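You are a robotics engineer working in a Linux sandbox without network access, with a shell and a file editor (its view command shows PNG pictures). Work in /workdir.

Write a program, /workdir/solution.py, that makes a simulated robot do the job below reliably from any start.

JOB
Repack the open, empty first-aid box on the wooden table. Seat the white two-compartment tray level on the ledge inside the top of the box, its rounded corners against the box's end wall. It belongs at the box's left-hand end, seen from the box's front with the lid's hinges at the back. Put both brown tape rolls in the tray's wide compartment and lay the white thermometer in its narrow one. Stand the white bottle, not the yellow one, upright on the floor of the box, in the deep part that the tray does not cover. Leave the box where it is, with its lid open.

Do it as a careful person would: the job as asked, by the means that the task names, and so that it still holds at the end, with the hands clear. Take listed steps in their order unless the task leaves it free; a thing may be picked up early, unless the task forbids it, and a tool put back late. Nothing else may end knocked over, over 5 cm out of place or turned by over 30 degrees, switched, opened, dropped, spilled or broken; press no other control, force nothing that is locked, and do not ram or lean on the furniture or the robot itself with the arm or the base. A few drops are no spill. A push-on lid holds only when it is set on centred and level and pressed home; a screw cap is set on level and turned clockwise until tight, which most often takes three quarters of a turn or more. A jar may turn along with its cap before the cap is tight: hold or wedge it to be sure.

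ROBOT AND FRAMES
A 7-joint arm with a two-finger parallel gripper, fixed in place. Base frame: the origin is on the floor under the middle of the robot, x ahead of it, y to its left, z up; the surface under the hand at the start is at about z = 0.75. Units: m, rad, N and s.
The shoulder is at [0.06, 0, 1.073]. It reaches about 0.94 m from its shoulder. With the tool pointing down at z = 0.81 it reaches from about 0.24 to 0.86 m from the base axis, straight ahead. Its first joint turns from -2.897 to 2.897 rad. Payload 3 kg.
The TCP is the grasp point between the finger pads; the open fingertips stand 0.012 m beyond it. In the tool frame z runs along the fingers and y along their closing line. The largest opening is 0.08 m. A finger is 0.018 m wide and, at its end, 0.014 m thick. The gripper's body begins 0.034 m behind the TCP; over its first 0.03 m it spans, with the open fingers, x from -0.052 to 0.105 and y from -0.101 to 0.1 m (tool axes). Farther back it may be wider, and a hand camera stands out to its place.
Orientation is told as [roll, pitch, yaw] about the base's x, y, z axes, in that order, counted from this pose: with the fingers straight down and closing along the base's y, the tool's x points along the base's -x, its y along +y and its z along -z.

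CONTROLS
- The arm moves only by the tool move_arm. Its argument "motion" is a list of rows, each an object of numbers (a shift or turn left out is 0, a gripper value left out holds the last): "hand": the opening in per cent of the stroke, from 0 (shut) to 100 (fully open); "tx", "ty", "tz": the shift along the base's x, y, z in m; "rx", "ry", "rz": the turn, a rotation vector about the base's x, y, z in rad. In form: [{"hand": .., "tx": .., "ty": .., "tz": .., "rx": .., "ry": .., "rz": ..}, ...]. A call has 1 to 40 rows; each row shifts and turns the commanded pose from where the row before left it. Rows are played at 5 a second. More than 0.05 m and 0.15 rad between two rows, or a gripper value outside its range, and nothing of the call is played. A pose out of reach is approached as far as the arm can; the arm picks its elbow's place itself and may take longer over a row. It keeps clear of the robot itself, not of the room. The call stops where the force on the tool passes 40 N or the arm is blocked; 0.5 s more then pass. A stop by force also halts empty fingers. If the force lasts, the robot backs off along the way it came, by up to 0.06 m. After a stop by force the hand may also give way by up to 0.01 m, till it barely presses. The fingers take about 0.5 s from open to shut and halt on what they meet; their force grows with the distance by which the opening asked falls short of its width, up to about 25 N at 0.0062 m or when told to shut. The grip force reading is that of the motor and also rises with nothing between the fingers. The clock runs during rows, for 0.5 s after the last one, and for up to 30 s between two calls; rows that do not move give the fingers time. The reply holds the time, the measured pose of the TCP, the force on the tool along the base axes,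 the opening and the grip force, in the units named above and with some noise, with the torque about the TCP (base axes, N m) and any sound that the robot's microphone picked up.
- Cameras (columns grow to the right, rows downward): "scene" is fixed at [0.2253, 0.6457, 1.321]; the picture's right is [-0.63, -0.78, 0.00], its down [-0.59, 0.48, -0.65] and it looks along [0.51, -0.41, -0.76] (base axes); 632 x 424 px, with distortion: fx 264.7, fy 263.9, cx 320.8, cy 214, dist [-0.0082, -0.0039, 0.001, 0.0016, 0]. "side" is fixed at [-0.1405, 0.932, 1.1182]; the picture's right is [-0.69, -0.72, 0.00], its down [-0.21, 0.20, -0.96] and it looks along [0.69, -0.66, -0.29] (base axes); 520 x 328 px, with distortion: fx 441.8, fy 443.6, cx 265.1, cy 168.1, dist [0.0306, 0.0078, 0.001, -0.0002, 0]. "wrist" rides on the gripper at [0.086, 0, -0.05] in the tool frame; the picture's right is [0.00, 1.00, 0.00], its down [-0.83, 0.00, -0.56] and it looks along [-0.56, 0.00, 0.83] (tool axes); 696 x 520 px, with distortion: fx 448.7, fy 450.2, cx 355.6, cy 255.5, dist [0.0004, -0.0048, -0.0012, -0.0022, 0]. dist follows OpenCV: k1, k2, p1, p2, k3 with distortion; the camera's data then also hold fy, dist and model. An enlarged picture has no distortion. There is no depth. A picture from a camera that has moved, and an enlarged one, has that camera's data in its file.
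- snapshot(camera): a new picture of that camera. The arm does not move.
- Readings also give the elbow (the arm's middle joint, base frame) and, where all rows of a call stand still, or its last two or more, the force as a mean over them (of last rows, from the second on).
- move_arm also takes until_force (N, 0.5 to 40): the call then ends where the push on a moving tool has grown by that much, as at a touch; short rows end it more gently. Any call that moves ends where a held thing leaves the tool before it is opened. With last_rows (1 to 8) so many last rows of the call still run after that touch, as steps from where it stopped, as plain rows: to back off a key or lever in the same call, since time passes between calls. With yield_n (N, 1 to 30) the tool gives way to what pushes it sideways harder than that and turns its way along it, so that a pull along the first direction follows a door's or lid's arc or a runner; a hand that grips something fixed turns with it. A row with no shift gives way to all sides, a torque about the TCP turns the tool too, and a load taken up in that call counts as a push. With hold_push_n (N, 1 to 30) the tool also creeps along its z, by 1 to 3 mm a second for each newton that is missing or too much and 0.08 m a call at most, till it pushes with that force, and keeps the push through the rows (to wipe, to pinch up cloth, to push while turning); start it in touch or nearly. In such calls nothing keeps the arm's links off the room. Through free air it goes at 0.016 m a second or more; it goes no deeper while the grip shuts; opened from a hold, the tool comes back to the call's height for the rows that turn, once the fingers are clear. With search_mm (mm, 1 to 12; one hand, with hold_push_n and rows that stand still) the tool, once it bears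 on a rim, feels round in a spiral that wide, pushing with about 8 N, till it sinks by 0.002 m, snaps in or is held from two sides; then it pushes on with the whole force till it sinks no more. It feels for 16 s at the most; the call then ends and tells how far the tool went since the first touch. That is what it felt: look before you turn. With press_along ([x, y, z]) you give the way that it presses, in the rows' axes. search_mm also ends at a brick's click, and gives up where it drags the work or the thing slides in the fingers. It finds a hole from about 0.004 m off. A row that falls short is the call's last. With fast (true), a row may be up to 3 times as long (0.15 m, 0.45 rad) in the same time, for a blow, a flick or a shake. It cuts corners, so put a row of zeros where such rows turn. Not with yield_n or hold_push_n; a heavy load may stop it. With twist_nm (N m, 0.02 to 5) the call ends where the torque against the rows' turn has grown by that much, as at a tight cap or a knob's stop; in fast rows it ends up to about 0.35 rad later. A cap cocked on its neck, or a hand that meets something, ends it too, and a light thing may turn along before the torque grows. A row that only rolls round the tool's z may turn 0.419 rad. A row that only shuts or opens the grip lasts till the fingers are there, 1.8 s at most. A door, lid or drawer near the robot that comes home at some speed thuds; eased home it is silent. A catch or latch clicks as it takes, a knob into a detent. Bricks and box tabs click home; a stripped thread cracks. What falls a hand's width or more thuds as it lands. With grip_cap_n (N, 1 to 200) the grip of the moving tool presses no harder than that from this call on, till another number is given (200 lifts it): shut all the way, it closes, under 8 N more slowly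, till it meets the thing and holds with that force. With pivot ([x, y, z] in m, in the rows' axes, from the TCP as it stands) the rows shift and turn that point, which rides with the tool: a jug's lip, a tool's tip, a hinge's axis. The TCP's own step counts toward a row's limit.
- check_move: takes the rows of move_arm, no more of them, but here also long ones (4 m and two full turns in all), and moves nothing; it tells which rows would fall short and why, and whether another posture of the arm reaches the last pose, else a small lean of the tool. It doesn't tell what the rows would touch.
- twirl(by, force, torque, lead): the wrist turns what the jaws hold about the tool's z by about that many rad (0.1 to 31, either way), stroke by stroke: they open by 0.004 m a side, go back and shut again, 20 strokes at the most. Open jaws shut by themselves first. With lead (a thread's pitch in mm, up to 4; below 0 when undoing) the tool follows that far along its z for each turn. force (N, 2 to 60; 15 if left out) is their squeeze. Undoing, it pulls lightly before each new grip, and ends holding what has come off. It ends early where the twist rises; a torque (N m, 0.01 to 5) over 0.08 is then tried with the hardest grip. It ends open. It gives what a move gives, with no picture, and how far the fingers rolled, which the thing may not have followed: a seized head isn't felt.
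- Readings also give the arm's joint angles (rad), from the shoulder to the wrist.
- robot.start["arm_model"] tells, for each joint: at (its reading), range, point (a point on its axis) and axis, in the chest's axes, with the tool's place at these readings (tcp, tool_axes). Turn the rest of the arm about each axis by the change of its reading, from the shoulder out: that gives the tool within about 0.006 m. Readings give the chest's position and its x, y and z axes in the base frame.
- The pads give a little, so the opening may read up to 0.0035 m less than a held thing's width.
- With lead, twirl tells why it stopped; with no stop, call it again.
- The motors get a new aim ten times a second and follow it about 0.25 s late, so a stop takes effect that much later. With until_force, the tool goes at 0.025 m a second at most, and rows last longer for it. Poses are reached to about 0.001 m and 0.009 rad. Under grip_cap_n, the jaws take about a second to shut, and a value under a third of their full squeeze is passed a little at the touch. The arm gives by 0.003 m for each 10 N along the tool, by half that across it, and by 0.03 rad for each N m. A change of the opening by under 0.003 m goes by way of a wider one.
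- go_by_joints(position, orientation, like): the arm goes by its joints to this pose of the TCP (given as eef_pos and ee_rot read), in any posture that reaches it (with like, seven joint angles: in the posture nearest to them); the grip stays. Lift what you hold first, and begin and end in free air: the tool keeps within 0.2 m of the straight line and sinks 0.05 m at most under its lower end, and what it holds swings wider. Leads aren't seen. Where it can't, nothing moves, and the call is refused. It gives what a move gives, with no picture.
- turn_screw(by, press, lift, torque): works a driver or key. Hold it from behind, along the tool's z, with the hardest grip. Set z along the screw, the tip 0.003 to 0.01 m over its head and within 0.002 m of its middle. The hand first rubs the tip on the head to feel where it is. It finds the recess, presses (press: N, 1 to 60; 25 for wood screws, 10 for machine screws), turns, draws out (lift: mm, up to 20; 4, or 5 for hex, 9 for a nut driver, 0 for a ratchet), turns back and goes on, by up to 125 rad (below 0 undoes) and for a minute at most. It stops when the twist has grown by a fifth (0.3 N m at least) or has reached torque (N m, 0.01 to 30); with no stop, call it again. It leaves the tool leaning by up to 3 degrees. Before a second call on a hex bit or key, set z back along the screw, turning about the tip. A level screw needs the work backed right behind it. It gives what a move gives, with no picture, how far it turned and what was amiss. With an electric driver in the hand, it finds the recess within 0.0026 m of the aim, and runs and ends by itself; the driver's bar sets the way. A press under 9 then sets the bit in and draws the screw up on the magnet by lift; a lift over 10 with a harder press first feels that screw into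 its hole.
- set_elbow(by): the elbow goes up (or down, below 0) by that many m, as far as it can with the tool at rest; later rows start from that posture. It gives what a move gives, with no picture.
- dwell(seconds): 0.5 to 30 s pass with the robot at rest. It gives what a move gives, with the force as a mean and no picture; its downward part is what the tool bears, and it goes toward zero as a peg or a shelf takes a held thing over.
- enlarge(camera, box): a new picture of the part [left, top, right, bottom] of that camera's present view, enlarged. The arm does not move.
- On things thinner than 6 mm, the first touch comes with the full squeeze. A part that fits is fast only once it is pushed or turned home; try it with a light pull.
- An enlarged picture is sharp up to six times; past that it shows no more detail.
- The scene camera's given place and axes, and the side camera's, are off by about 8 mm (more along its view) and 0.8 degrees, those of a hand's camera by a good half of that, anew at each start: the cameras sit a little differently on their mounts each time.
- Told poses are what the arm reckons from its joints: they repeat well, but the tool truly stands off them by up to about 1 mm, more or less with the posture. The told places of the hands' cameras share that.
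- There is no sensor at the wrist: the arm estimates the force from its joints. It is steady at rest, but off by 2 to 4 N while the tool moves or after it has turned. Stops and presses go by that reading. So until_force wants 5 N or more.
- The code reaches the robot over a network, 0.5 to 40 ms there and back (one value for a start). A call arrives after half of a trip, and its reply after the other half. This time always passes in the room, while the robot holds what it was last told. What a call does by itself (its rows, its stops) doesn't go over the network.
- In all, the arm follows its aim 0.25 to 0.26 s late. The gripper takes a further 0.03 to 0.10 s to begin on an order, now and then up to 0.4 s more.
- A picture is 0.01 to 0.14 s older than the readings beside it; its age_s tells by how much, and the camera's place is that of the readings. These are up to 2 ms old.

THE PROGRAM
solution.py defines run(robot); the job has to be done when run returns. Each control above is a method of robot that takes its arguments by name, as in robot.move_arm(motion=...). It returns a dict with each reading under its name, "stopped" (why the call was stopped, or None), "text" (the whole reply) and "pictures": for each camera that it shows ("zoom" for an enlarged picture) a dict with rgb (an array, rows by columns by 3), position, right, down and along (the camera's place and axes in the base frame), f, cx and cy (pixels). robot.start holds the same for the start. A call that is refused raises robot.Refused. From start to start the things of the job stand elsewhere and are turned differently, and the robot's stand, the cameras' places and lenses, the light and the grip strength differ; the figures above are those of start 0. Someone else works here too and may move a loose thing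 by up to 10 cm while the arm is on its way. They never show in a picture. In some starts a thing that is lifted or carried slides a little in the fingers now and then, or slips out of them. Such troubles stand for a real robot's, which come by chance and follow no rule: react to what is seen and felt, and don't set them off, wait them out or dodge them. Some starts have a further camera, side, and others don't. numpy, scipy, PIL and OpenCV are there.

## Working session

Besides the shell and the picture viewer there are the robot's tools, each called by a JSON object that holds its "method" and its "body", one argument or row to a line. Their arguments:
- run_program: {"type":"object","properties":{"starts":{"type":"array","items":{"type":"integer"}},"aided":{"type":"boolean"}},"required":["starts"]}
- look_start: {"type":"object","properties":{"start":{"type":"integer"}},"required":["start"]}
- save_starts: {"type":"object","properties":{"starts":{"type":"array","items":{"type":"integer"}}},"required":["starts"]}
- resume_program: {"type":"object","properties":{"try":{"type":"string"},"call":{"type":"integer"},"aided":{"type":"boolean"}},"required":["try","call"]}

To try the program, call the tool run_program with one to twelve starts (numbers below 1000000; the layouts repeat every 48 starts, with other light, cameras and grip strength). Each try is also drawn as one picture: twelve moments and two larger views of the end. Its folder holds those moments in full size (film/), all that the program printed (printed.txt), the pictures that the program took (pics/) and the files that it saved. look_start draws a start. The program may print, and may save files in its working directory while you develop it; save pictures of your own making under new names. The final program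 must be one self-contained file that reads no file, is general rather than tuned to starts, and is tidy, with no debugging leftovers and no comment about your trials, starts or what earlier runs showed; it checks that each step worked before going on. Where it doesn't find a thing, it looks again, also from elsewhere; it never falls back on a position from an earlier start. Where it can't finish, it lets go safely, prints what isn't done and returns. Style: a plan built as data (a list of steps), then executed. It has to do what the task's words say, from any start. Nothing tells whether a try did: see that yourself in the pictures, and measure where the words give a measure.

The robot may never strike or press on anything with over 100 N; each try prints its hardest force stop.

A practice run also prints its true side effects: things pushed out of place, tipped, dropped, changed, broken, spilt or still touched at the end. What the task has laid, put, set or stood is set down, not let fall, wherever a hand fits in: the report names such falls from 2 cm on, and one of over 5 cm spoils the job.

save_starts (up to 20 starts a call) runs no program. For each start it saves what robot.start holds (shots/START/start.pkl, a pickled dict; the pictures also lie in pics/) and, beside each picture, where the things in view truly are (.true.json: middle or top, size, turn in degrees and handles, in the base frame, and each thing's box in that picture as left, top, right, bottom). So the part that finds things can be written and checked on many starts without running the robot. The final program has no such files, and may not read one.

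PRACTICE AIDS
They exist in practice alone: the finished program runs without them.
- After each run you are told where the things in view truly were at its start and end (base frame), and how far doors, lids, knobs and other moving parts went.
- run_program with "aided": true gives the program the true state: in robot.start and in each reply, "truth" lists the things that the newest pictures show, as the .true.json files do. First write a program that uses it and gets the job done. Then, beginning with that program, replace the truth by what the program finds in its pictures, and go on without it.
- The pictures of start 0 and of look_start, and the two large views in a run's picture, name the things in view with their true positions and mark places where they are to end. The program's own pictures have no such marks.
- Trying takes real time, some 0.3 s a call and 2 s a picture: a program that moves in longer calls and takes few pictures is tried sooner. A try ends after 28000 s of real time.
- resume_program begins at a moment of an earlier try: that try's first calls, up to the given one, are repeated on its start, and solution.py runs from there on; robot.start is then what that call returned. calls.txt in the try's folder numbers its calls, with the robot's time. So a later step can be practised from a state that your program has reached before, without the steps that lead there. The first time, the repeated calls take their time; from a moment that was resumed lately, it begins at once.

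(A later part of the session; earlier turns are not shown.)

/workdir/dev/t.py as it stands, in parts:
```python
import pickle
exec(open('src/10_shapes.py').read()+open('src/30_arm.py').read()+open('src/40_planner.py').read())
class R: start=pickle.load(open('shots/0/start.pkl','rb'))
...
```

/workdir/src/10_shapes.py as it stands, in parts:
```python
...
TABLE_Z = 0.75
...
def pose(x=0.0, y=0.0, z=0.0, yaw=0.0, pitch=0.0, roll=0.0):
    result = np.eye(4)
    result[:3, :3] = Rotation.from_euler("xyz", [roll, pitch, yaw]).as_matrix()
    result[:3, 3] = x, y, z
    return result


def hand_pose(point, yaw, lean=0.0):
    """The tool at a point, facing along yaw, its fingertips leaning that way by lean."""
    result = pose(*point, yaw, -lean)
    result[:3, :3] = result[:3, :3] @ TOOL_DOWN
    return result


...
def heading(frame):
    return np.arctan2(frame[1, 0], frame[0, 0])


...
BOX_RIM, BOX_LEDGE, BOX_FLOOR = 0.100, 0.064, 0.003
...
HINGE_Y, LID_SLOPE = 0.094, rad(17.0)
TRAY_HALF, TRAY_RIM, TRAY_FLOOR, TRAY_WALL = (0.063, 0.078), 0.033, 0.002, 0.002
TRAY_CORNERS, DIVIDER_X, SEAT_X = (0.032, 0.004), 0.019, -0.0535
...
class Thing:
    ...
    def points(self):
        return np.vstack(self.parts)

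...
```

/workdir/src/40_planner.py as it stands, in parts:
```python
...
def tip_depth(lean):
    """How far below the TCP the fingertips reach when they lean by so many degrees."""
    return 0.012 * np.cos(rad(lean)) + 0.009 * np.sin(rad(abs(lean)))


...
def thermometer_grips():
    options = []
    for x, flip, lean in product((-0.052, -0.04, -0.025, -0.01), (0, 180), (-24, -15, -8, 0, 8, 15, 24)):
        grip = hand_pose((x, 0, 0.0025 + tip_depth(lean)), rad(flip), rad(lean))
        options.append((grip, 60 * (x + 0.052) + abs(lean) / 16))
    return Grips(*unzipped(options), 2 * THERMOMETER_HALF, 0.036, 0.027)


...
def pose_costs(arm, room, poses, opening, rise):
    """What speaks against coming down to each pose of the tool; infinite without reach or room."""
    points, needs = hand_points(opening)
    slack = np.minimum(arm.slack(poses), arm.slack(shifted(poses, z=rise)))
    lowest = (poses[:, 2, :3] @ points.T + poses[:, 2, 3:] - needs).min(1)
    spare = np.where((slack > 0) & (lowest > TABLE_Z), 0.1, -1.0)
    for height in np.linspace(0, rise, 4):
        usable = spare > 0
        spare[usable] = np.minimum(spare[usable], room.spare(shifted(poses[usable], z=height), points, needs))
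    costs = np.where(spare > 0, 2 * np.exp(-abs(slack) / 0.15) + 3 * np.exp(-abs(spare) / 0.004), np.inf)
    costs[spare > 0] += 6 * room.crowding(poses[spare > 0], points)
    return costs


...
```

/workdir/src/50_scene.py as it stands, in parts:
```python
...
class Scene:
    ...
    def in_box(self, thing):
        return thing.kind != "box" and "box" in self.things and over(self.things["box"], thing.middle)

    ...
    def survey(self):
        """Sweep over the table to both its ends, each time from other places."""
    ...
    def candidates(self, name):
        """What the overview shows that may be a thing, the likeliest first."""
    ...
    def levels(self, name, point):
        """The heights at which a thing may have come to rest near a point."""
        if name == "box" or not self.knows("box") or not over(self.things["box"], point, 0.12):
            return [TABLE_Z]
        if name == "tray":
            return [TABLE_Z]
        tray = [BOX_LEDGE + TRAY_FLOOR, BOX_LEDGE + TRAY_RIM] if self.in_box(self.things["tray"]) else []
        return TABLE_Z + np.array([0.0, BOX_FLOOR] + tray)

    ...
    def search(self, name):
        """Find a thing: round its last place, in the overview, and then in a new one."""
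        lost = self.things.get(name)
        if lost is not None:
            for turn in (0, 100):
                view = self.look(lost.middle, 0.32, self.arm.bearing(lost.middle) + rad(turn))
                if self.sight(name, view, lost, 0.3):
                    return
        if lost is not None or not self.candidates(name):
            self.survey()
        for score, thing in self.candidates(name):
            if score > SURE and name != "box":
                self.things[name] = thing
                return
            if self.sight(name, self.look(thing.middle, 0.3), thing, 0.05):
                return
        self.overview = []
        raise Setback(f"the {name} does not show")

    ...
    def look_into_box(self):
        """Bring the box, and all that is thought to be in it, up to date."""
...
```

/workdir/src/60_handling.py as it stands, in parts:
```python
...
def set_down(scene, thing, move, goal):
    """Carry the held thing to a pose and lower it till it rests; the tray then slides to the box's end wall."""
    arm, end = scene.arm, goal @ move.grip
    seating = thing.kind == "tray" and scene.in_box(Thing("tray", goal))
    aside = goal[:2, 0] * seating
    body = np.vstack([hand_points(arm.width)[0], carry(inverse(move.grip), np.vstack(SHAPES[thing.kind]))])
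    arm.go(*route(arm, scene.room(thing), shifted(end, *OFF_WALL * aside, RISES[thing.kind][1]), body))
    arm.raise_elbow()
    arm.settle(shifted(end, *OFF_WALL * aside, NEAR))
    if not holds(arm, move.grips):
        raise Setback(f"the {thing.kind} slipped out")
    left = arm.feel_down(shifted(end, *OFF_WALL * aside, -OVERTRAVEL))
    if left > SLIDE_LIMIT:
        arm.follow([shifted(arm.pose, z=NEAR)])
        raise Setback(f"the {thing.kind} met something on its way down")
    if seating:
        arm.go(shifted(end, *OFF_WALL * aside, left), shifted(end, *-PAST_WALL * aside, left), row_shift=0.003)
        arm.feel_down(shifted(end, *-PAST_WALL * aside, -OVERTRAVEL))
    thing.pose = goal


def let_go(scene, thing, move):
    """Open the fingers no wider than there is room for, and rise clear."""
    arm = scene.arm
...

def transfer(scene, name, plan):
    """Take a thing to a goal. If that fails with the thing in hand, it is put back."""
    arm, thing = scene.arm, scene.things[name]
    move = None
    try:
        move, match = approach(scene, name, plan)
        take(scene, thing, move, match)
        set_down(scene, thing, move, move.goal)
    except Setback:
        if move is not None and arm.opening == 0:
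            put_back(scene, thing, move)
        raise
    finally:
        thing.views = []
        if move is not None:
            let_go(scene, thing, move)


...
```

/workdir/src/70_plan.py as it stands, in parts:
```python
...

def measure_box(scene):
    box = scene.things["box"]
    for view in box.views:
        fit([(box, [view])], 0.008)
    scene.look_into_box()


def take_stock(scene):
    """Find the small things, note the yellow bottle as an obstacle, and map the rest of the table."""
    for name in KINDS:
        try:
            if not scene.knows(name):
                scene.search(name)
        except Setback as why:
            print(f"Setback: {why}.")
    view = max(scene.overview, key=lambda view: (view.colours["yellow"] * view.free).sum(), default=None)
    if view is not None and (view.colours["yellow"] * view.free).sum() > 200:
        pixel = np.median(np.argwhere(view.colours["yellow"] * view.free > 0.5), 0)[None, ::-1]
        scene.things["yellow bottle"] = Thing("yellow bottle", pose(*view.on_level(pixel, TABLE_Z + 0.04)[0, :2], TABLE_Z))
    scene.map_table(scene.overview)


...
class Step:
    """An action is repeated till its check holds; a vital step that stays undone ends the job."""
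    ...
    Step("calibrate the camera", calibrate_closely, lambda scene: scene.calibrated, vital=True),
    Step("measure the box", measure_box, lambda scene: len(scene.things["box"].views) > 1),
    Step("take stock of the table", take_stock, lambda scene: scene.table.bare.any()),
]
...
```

{"method": "run_program", "body": {
  "starts": [0],
  "aided": true
}}

```text
start 0: the program ran to its end; ended at 354 s after 223 calls; force stops 0; side effects: none; picture: runs/010_start0/film.png
truly, at the start (base frame, m): lift-out tray middle [0.509, 0.246, 0.766], turned -72.0 degrees; first-aid box ledge top [0.777, 0.294, 0.814], turned -89.0 degrees; plaster tape roll middle [0.512, 0.38, 0.762], turned -105.0 degrees; wide tray well top [0.503, 0.265, 0.753], turned -72.0 degrees; plaster tape roll middle [0.36, 0.618, 0.762], turned -140.0 degrees; digital thermometer middle [0.465, 0.655, 0.755], turned 10.0 degrees; narrow tray well top [0.522, 0.208, 0.753], turned -72.0 degrees; alcohol bottle middle [0.29, 0.299, 0.806], turned -104.0 degrees; bottle cap middle [0.29, 0.299, 0.857], turned -104.0 degrees; long wrapped bandage middle [0.517, 0.084, 0.762]; torn paper sleeve middle [0.641, 0.064, 0.754], its own corners [[0.612, 0.088, 0.754], [0.63, 0.032, 0.759], [0.674, 0.042, 0.765], [0.654, 0.098, 0.76]], 100% lying open; long gauze roll middle [0.669, 0.44, 0.763]; torn foil wrapper middle [0.612, 0.031, 0.753], its own corners [[0.592, 0.101, 0.75], [0.531, 0.041, 0.762], [0.636, -0.049, 0.77], [0.684, 0.022, 0.759]], 100% lying open; short gauze roll middle [0.702, 0.392, 0.764]
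truly, at the end (base frame, m): lift-out tray middle [0.776, 0.294, 0.831], turned -89.0 degrees; first-aid box ledge top [0.776, 0.296, 0.814], turned -90.0 degrees; plaster tape roll middle [0.79, 0.315, 0.83], turned 32.0 degrees; wide tray well top [0.776, 0.314, 0.817], turned -89.0 degrees; plaster tape roll middle [0.741, 0.315, 0.83], turned 178.0 degrees; digital thermometer middle [0.776, 0.253, 0.823], turned 0.0 degrees; narrow tray well top [0.777, 0.254, 0.817], turned -89.0 degrees; alcohol bottle middle [0.776, 0.182, 0.809], turned 8.0 degrees; long wrapped bandage middle [0.517, 0.084, 0.762]; torn foil wrapper middle [0.612, 0.031, 0.753], its own corners [[0.592, 0.101, 0.75], [0.531, 0.041, 0.762], [0.636, -0.049, 0.77], [0.684, 0.022, 0.759]], 100% lying open; thermometer button middle [0.723, 0.252, 0.829], slid to -0.0 (shut 0.0, open 0.001); torn paper sleeve middle [0.641, 0.064, 0.754], its own corners [[0.612, 0.088, 0.754], [0.63, 0.032, 0.759], [0.674, 0.042, 0.765], [0.654, 0.098, 0.76]], 100% lying open; bottle cap middle [0.776, 0.182, 0.86], turned 8.0 degrees; paper scrap middle [0.578, -0.033, 0.754], its own corners [[0.557, -0.039, 0.75], [0.589, -0.052, 0.75], [0.593, -0.03, 0.755], [0.568, -0.014, 0.75]], 100% lying open; bottle cap middle [0.76, -0.043, 0.839], turned -58.0 degrees; clear case lid middle [0.559, -0.148, 0.778], turned to -0.0 degrees (shut 0.0, open 95.0)
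truly, parts that move: clear case lid turns from 0 (shut) to 95 (open) degrees: -0 at the start, -0 to -0 on the way, -0 at the end; thermometer button slides from 0 (shut) to 1 (open) mm: -0 at the start, -0 to -0 on the way, -0 at the end; red latch turns from 0 (shut) to 70 (open) degrees: 70.7 at the start, 70.7 to 70.7 on the way, 70.7 at the end; first-aid box lid turns from 0 (shut) to 90 (open) degrees: 107.7 at the start, 107.7 to 109.4 on the way, 109 at the end; red carry handle turns from 0 (shut) to 90 (open) degrees: 0.3 at the start, 0.3 to 0.4 on the way, 0.4 at the end
Setback: the arm was held up (stopped in row 13: the held thing left the tool; the commanded pose is now the measured one).
Setback: the arm was held up (stopped in row 11: the held thing left the tool; the commanded pose is now the measured one).
Setback: the fingers missed the thermometer.
The box is packed.
```

```bash
cd /workdir && cut -c1-170 runs/010_start0/notes.txt
```

```text
   0     0s p0  survey 
   [call 8 t=9.5] stopped=None force=[0.3, 0.3, -0.5] ['out of reach, approached as far as the arm can: row 1']
   [call 12 t=13.3] stopped=None force=[-0.5, 1.5, 2.0] ['out of reach, approached as far as the arm can: row 1']
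   [call 16 t=17.2] stopped=None force=[-0.1, 1.1, 3.6] ['out of reach, approached as far as the arm can: row 1']
  18    18s p5  candidates tray: [(0.82, [51, 24]), (0.35, [60, -17]), (0.26, [57, 4])]
  18    18s p5  calibrate tray
  24    36s p7  calibrate tray: True err [1.  1.1 0.5] yaw 0.1 tilt 0/0 lens [-1.   1.2 -7.8] [0.98, 0.98, 0.98, 0.98]
  24    36s p7  search box
  24    36s p7   candidates box: [(0.67, [78, 24]), (0.29, [41, -57]), (0.26, [31, 77])]
  24    36s p7   candidates box: [(0.67, [78, 24]), (0.29, [41, -57]), (0.26, [31, 77])]
  27    45s p8   sight box box: True match 0.70 n 2 err [ 0.2 -0.8  0. ] yaw -0.3 tilt 0/None
  27    45s p8  calibrate tray
  36    62s p11 calibrate tray: True err [0.5 1.  0.5] yaw 0.2 tilt 0/0 lens [-0.9  0.6 -8.3] [0.98, 0.98, 0.98, 0.98, 0.99, 0.98, 0.99]
  36    62s p11 search first roll
  36    62s p11  candidates first roll: [(0.83, [51, 38]), (0.73, [36, 62])]
  36    62s p11  candidates first roll: [(0.83, [51, 38]), (0.73, [36, 62])]
  36    62s p11 search second roll
  36    62s p11  candidates second roll: [(0.73, [36, 62])]
  36    62s p11  candidates second roll: [(0.73, [36, 62])]
  36    62s p11 search thermometer
  36    62s p11  candidates thermometer: [(0.91, [47, 65]), (0.34, [66, -25]), (0.33, [67, -19])]
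  36    62s p11  candidates thermometer: [(0.91, [47, 65]), (0.34, [66, -25]), (0.33, [67, -19])]
  36    62s p11 search bottle
  36    62s p11  candidates bottle: [(0.62, [29, 30]), (0.37, [26, 32]), (0.25, [67, 42])]
  36    62s p11  candidates bottle: [(0.62, [29, 30]), (0.37, [26, 32]), (0.25, [67, 42])]
   [call 38 t=92.2] stopped=None force=[-0.8, -1.2, -2.3] ['out of reach, approached as far as the arm can: row 1']
  40    93s p12  sight bottle bottle: True match 0.96 n 1 err [-0.3  0.9  2. ] tilt 0/0
  40    93s p12 best_move tray: grip [19.  0. 24.] z [ 0.  0. -1.] goal [77.6 29.2 81.4]
  40    93s p12 approach tray
  40    93s p12  best_move tray: grip [19.  0. 24.] z [ 0.  0. -1.] goal [77.6 29.2 81.4]
  43    97s p13  sight tray tray: True match 0.99 n 8 err [0.5 1.  0.5] yaw 0.2 tilt 0/0
  43    97s p13  best_move tray: grip [19.  0. 24.] z [ 0.  0. -1.] goal [77.6 29.2 81.4]
  43    97s p13 take tray
  47   101s p14    unmoved? match 0.98/0.59 shift 0.4 n 257 err [0.5 1.  0.5] yaw 0.2 tilt 0/0
  49   104s p14  feel_down : left 0.3 w 21.5
  51   105s p15    unmoved? match 0.99/0.49 shift 0.2 n 165 err [0.5 1.  0.5] yaw 0.2 tilt 0/0
  53   109s p15 set_down tray
   [call 58 t=116.2] stopped=stopped in row 10: the force on the tool changed by as much as was asked; the commanded pose now lies on the row's line, as far along as the 
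  58   116s p15  feel_down : left 4.5 w 2.6
   [call 60 t=118.6] stopped=stopped in row 2: the force on the tool changed by as much as was asked; the commanded pose now lies on the row's line, as far along as the t
  60   119s p15  feel_down : left 4.3 w 2.6
  60   119s p15 let_go tray
  62   121s p15 look_into_box 
  65   124s p16  sight box box: True match 0.71 n 3 err [1.  0.6 0. ] yaw -0.2 tilt 0/None
  65   124s p16  sight tray tray: True match 0.81 n 1 err [ 0.7  0.9 -0.5] yaw -0.3 tilt 0/0
  65   124s p16 best_move roll: grip [ 0.  0. 23.] z [-0.1  0.  -1. ] goal [78.9 31.5 81.6]
  65   124s p16 approach first roll
  65   124s p16  best_move roll: grip [ 0.  0. 23.] z [-0.1  0.  -1. ] goal [78.9 31.5 81.6]
  68   129s p17  sight first roll roll: True match 0.95 n 2 err [-0.4  1.4  0.5] tilt 0/0
  68   129s p17  best_move roll: grip [ 0.  0. 23.] z [-0.1  0.  -1. ] goal [78.9 31.5 81.6]
  68   129s p17 take roll
  72   132s p18    unmoved? match 0.98/0.57 shift 0.5 n 122 err [-0.4  1.4  0.5] tilt 0/0
  74   136s p18  feel_down : left 0.0 w 54.1
  76   136s p19    unmoved? match 0.99/0.47 shift 0.5 n 159 err [-0.4  1.4  0.5] tilt 0/0
  78   139s p19 set_down roll
  81   148s p19  feel_down : left 3.4 w 34.0
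  81   148s p19 let_go roll
  83   152s p19 look_into_box 
  86   159s p20  sight box box: True match 0.79 n 4 err [0.7 0.5 0. ] yaw -0.2 tilt 0/None
  86   159s p20  sight tray tray: True match 0.80 n 2 err [ 0.6  0.9 -0.5] yaw -0.3 tilt 0/0
  86   159s p20  sight first roll roll: True match 0.97 n 1 err [ 2.1 -1.2 -1.5] tilt 0/0
  86   159s p20 best_move roll: grip [ 0.  0. 23.] z [ 0.  0. -1.] goal [74.1 31.4 81.6]
  86   159s p20 approach second roll
  86   159s p20  best_move roll: grip [ 0.  0. 23.] z [ 0.  0. -1.] goal [74.1 31.4 81.6]
  89   166s p21  sight second roll roll: True match 0.91 n 2 err [-1.1  1.   0.5] tilt 0/0
  89   166s p21  best_move roll: grip [ 0.  0. 23.] z [ 0.  0. -1.] goal [74.1 31.4 81.6]
  89   166s p21 take roll
  95   171s p22    unmoved? match 0.95/0.54 shift 0.3 n 125 err [-1.1  1.   0.5] tilt 0/0
  97   174s p22  feel_down : left 0.9 w 54.1
  99   175s p23    unmoved? match 0.99/0.45 shift 0.5 n 161 err [-1.1  1.   0.5] tilt 0/0
 101   179s p23 set_down roll
 107   189s p23  feel_down : left 4.0 w 34.3
 107   189s p23 let_go roll
 109   192s p23 look_into_box 
 112   197s p24  sight box box: True match 0.79 n 5 err [0.7 0.5 0. ] yaw -0.2 tilt 0/None
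 112   197s p24  sight tray tray: True match 0.84 n 3 err [ 0.6  0.9 -0.5] yaw -0.3 tilt 0/0
 112   197s p24  sight first roll roll: True match 0.96 n 2 err [ 2.  -1.2 -1.5] tilt 0/0
 112   197s p24  sight second roll roll: True match 0.95 n 1 err [-1.1 -0.4 -1.5] tilt 0/0
 112   197s p24 best_move thermometer: grip [-52.    0.   15.6] z [ 0.1  0.  -1. ] goal [77.7 25.3 83.5]
 112   197s p24 approach thermometer
 112   197s p24  best_move thermometer: grip [-52.    0.   15.6] z [ 0.1  0.  -1. ] goal [77.7 25.3 83.5]
 115   205s p25  sight thermometer thermometer: True match 0.98 n 2 err [2.  0.1 0.5] yaw -0.1 tilt 0/0
 115   205s p25  best_move thermometer: grip [-52.    0.   15.6] z [ 0.1  0.  -1. ] goal [77.7 25.3 83.5]
 115   205s p25 take thermometer
 121   210s p26    unmoved? match 0.98/0.59 shift 0.8 n 128 err [2.  0.1 0.5] yaw -0.1 tilt 0/0
 123   214s p26  feel_down : left 0.4 w 36.0
 125   215s p27    unmoved? match 0.96/0.49 shift 1.5 n 113 err [2.  0.1 0.5] yaw -0.1 tilt 0/0
 127   218s p27 set_down thermometer
   [call 128 t=220.5] stopped=stopped in row 13: the held thing left the tool; the commanded pose is now the measured one force=[2.5, -4.2, 1.0] ['heard: thud']
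 128   220s p27 put_back thermometer
 128   220s p27 let_go thermometer
Setback: the arm was held up (stopped in row 13: the held thing left the tool; the commanded pose is now the measured one).
 130   223s p27 search thermometer
 133   226s p28  sight thermometer thermometer: True match 0.94 n 1 err [1.2 0.1 0.5] yaw -0.1 tilt 0/0
 133   226s p28 best_move thermometer: grip [-52.    0.   14.5] z [ 0.  0. -1.] goal [77.7 25.3 83.5]
 133   226s p28 approach thermometer
 133   226s p28  best_move thermometer: grip [-52.    0.   14.5] z [ 0.  0. -1.] goal [77.7 25.3 83.5]
   [call 135 t=235.2] stopped=None force=[0.5, -2.7, -5.3] ['out of reach, approached as far as the arm can: row 1']
 137   236s p29  sight thermometer thermometer: True match 0.98 n 2 err [1.2 0.1 0.5] yaw 0.3 tilt 0/0
 137   236s p29  best_move thermometer: grip [-52.    0.   14.5] z [ 0.  0. -1.] goal [77.7 25.3 83.5]
 137   236s p29 take thermometer
 140   239s p30    unmoved? match 0.97/0.59 shift 0.5 n 131 err [1.2 0.1 0.5] yaw 0.3 tilt 0/0
 142   243s p30  feel_down : left -0.3 w 36.6
 144   244s p31    unmoved? match 0.89/0.49 shift 1.0 n 198 err [1.2 0.1 0.5] yaw 0.3 tilt 0/0
 146   247s p31 set_down thermometer
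   [call 147 t=249.8] stopped=stopped in row 11: the held thing left the tool; the commanded pose is now the measured one force=[-0.2, 0.0, -1.3] ['heard: thud']
 147   250s p31 put_back thermometer
 147   250s p31 let_go thermometer
Setback: the arm was held up (stopped in row 11: the held thing left the tool; the commanded pose is now the measured one).
 149   252s p31 search thermometer
 152   257s p32  sight thermometer thermometer: True match 0.97 n 1 err [0.5 1.5 0.5] yaw 0.1 tilt 0/0
 152   257s p32 best_move thermometer: grip [-52.    0.   15.6] z [ 0.1  0.  -1. ] goal [77.7 25.3 83.5]
 152   257s p32 approach thermometer
 152   257s p32  best_move thermometer: grip [-52.    0.   15.6] z [ 0.1  0.  -1. ] goal [77.7 25.3 83.5]
 155   262s p33  sight thermometer thermometer: True match 0.98 n 2 err [1.7 0.8 0.5] yaw 0.6 tilt 0/0
 155   262s p33  best_move thermometer: grip [-52.    0.   15.6] z [ 0.1  0.  -1. ] goal [77.7 25.3 83.5]
 155   262s p33 take thermometer
 160   267s p34    unmoved? match 0.97/0.59 shift 0.9 n 128 err [1.7 0.8 0.5] yaw 0.6 tilt 0/0
 162   271s p34  feel_down : left 0.3 w 36.0
 164   272s p35    unmoved? match 0.97/0.49 shift 1.2 n 113 err [1.7 0.8 0.5] yaw 0.6 tilt 0/0
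 166   275s p35 set_down thermometer
 172   283s p35  feel_down : left 1.9 w 19.1
 172   283s p35 let_go thermometer
 174   286s p35 look_into_box 
 177   288s p36  sight box box: True match 0.79 n 6 err [0.4 0.6 0. ] yaw -0.2 tilt 0/None
 177   288s p36  sight tray tray: True match 0.81 n 4 err [ 0.6  1.  -0.5] yaw -0.2 tilt 0/0
 177   288s p36  sight first roll roll: True match 0.97 n 3 err [ 1.3 -0.7 -1.5] tilt 0/0
 177   288s p36  sight second roll roll: True match 0.94 n 2 err [-1.3 -0.3 -1.5] tilt 0/0
 177   288s p36  sight thermometer thermometer: True match 0.80 n 1 err [ 2.1 -0.6 17.3] yaw 0.5 tilt 21/0
 177   288s p36 best_move thermometer: grip [-52.    0.   16.4] z [ 0.3  0.  -1. ] goal [77.8 25.3 83.5]
 177   288s p36 approach thermometer
 177   288s p36  best_move thermometer: grip [-52.    0.   16.4] z [ 0.3  0.  -1. ] goal [77.8 25.3 83.5]
 180   291s p37  sight thermometer thermometer: True match 0.77 n 1 err [-3.9 -0.5 17.3] yaw 0.5 tilt 21/0
 180   291s p37  best_move thermometer: grip [-52.    0.   16.4] z [ 0.3  0.  -1. ] goal [77.8 25.3 83.5]
 180   291s p37 take thermometer
 186   296s p38    unmoved? match 0.63/0.46 shift 4.7 n 122 err [-3.9 -0.5 17.3] yaw 0.5 tilt 21/0
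 188   300s p38  feel_down : left 0.1 w 36.3
 190   301s p39    unmoved? match 0.54/0.39 shift 1.5 n 149 err [-3.9 -0.5 17.3] yaw 0.5 tilt 21/0
 191   302s p39 put_back thermometer
 191   302s p39 let_go thermometer
Setback: the fingers missed the thermometer.
 193   305s p39 search thermometer
 196   307s p40  sight thermometer thermometer: True match 0.91 n 1 err [-1.2 -0.4 -1.5] yaw 0.3 tilt 0/0
 196   307s p40 best_move bottle: grip [  0.    0.  105.9] z [-0.1  0.  -1. ] goal [77.6 18.3 75.3]
 196   307s p40 approach bottle
 196   307s p40  best_move bottle: grip [  0.    0.  105.9] z [-0.1  0.  -1. ] goal [77.6 18.3 75.3]
 199   315s p41  sight bottle bottle: True match 0.74 n 1 err [0.1 0.9 2. ] tilt 0/0
 199   315s p41  best_move bottle: grip [  0.    0.  105.9] z [-0.1  0.  -1. ] goal [77.6 18.3 75.3]
 199   315s p41 take bottle
 204   320s p42    unmoved? match 0.76/0.44 shift 0.1 n 135 err [0.1 0.9 2. ] tilt 0/0
 206   324s p42  feel_down : left -0.1 w 50.2
 208   325s p43    unmoved? match 0.89/0.37 shift 0.3 n 174 err [0.1 0.9 2. ] tilt 0/0
 210   328s p43 set_down bottle
   [call 216 t=339.0] stopped=stopped in row 10: the force on the tool changed by as much as was asked; the commanded pose now lies on the row's line, as far along as the
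 216   339s p43  feel_down : left 2.3 w 24.8
 216   339s p43 let_go bottle
 218   342s p43 look_into_box 
 221   350s p44  sight box box: True match 0.81 n 7 err [0.  0.5 0. ] yaw -0.2 tilt 0/None
 221   350s p44  sight tray tray: True match 0.82 n 5 err [ 0.6  1.  -0.5] yaw -0.2 tilt 0/0
 221   350s p44  sight first roll roll: True match 0.96 n 4 err [ 1.3 -0.7 -1.5] tilt 0/0
 221   350s p44  sight second roll roll: True match 0.94 n 3 err [-1.3 -0.4 -1.5] tilt 0/0
 221   350s p44  sight thermometer thermometer: True match 0.94 n 2 err [ 1.6 -0.3 -1.5] yaw 0.6 tilt 0/0
 221   350s p44  sight bottle bottle: True match 0.82 n 1 err [1.1 0.3 2. ] tilt 0/0
   [call 223 t=354.1] stopped=None force=[-2.4, 1.6, 4.7] ['out of reach, approached as far as the arm can: row 1']
The box is packed.
cpu 55.000515484
```

View /workdir/runs/010_start0/film.png

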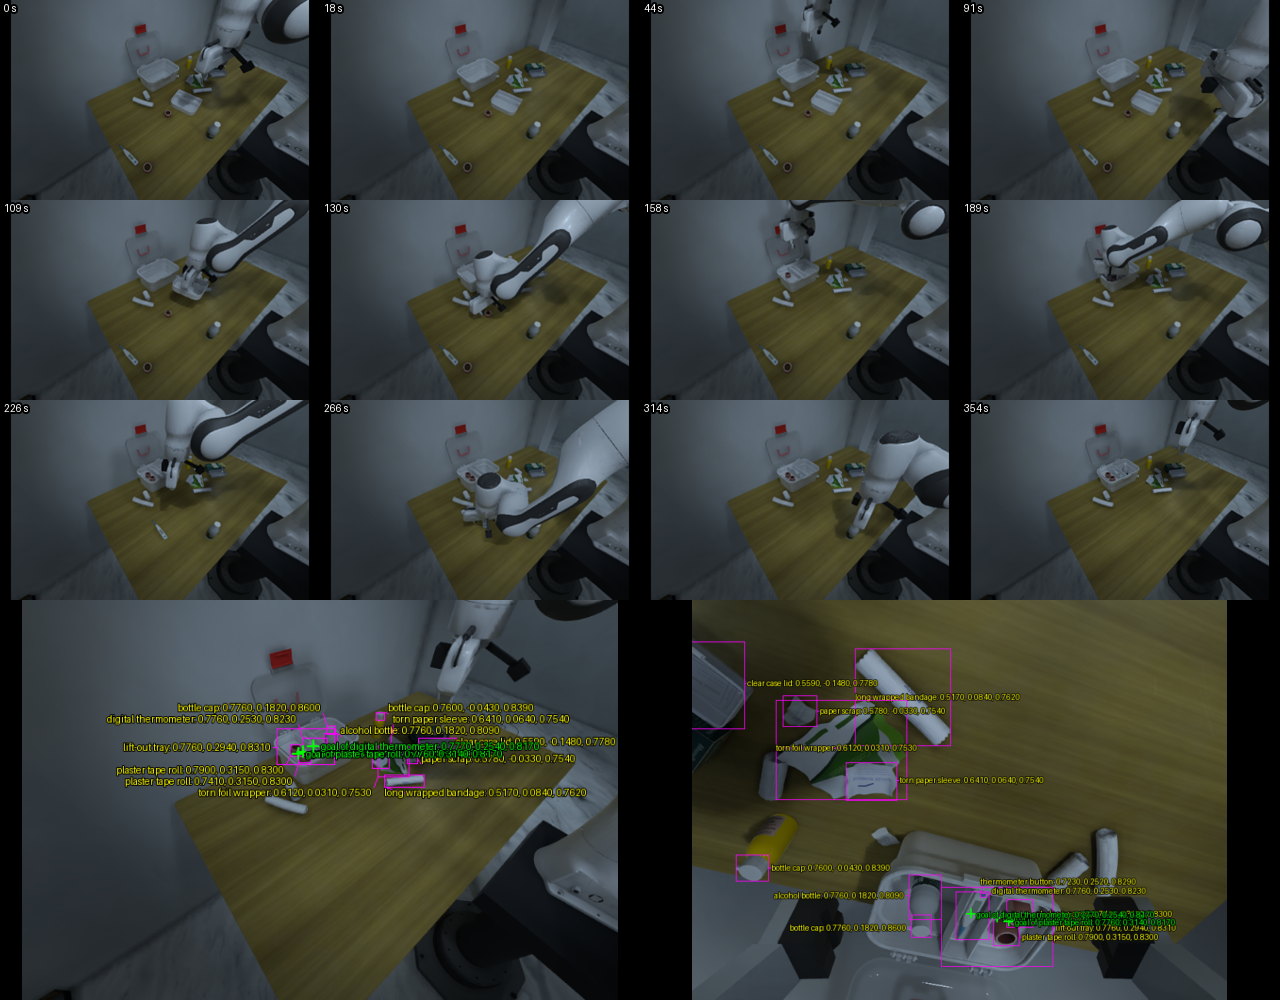

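```bash
cd /workdir && cat > dev/ed.py <<'PYEOF'
s=cur=None
def edit(path):
    global s,cur
    cur='/workdir/src/'+path; s=open(cur).read()
def rep(a,b):
    global s
    assert s.count(a)==1,(cur,a,s.count(a))
    s=s.replace(a,b); open(cur,'w').write(s)
def between(a,b,new):
    global s
    i=s.index(a); j=len(s) if b is None else s.index(b,i)
    s=s[:i]+new+s[j:]; open(cur,'w').write(s)
PYEOF
python3 - <<'PYEOF'
import sys; sys.path.append('dev')
from ed import *
edit('10_shapes.py')
rep("(0.063, 0.078), 0.033, 0.002, 0.002","(0.063, 0.078), 0.033, 0.003, 0.002")
edit('40_planner.py')
rep("grip = hand_pose((x, 0, 0.0025 + tip_depth(lean))","grip = hand_pose((x, 0, 0.0012 + tip_depth(lean))")
rep("options.append((grip, 60 * (x + 0.052) + abs(lean) / 16))","options.append((grip, 60 * (x + 0.052) + abs(lean) / 10))")
rep("lowest = (poses[:, 2, :3] @ points.T + poses[:, 2, 3:] - needs).min(1)","lowest = (poses[:, 2, :3] @ points.T + poses[:, 2, 3:] - needs).min(1) + 0.001")
edit('50_scene.py')
rep('''        if lost is not None or not self.candidates(name):
            self.survey()
        for score, thing in self.candidates(name):
''','''        candidates = [] if lost else self.candidates(name)
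        if not candidates:
            self.survey()
        for score, thing in candidates or self.candidates(name):
''')
edit('60_handling.py')
rep('''    thing.pose = goal

''','''    thing.pose = goal
    if thing.kind == "thermometer" and scene.in_box(thing):
        thing.pose = pose(*goal[:2, 3], TABLE_Z + BOX_LEDGE + TRAY_FLOOR, heading(goal))

''')
edit('70_plan.py')
between("def measure_box","def take_stock","")
rep('''    Step("measure the box", measure_box, lambda scene: len(scene.things["box"].views) > 1),
''','')
rep('''    else:
        transfer(scene''','''    else:
        if name == "tray":
            scene.look_into_box()
        transfer(scene''')
PYEOF
cat > dev/res.py <<'PYEOF'
import sys,glob,re
for f in sorted(glob.glob(f'/workdir/runs/{sys.argv[1]}_start*/notes.txt'),key=lambda f:int(re.search(r'start(\d+)',f)[1])):
    L=open(f).read().split('\n'); print('==',f.split('/')[-2],L[-2])
    for i,l in enumerate(L):
        show=l.startswith(('Setback','Not done','Traceback')) or 'make_room' in l or 'False' in l or 'Error' in l
        m=re.search(r'sight .*match ([\d.]+) n \d+ err \[(.*?)\]',l)
        if m and (float(m[1])<.6 or max(abs(float(x)) for x in m[2].split())>4): show=True
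        m=re.search(r'calibrate tray: True err \[(.*?)\]',l)
        if m and max(abs(float(x)) for x in m[1].split())>2: show=True
        m=re.search(r'left ([\d.-]+)',l)
        if m and float(m[1])>8: show=True
        if 'stopped=' in l and 'as much as was asked' not in l and 'stopped=None' not in l and 'held thing' not in l: show=True
        if show: print(f'  {i:3d}',re.sub(r' +',' ',l.replace('; the commanded pose is now the measured one','').replace('the arm was held up ',''))[:150])
PYEOF
sed -i "s/    print(''.join(l for l in open('notes.txt').*/    print(open('notes.txt').read().split('\\\\n')[-3][:200])/" dev/trace.py; tail -3 dev/trace.py; dev/build.sh dev/trace.py
```

```text
    print('cpu', time.process_time())
    robot.save(); sys.stdout.close(); sys.stdout = out
    print(open('notes.txt').read().split('\n')[-3][:200])
1591 solution.py
```

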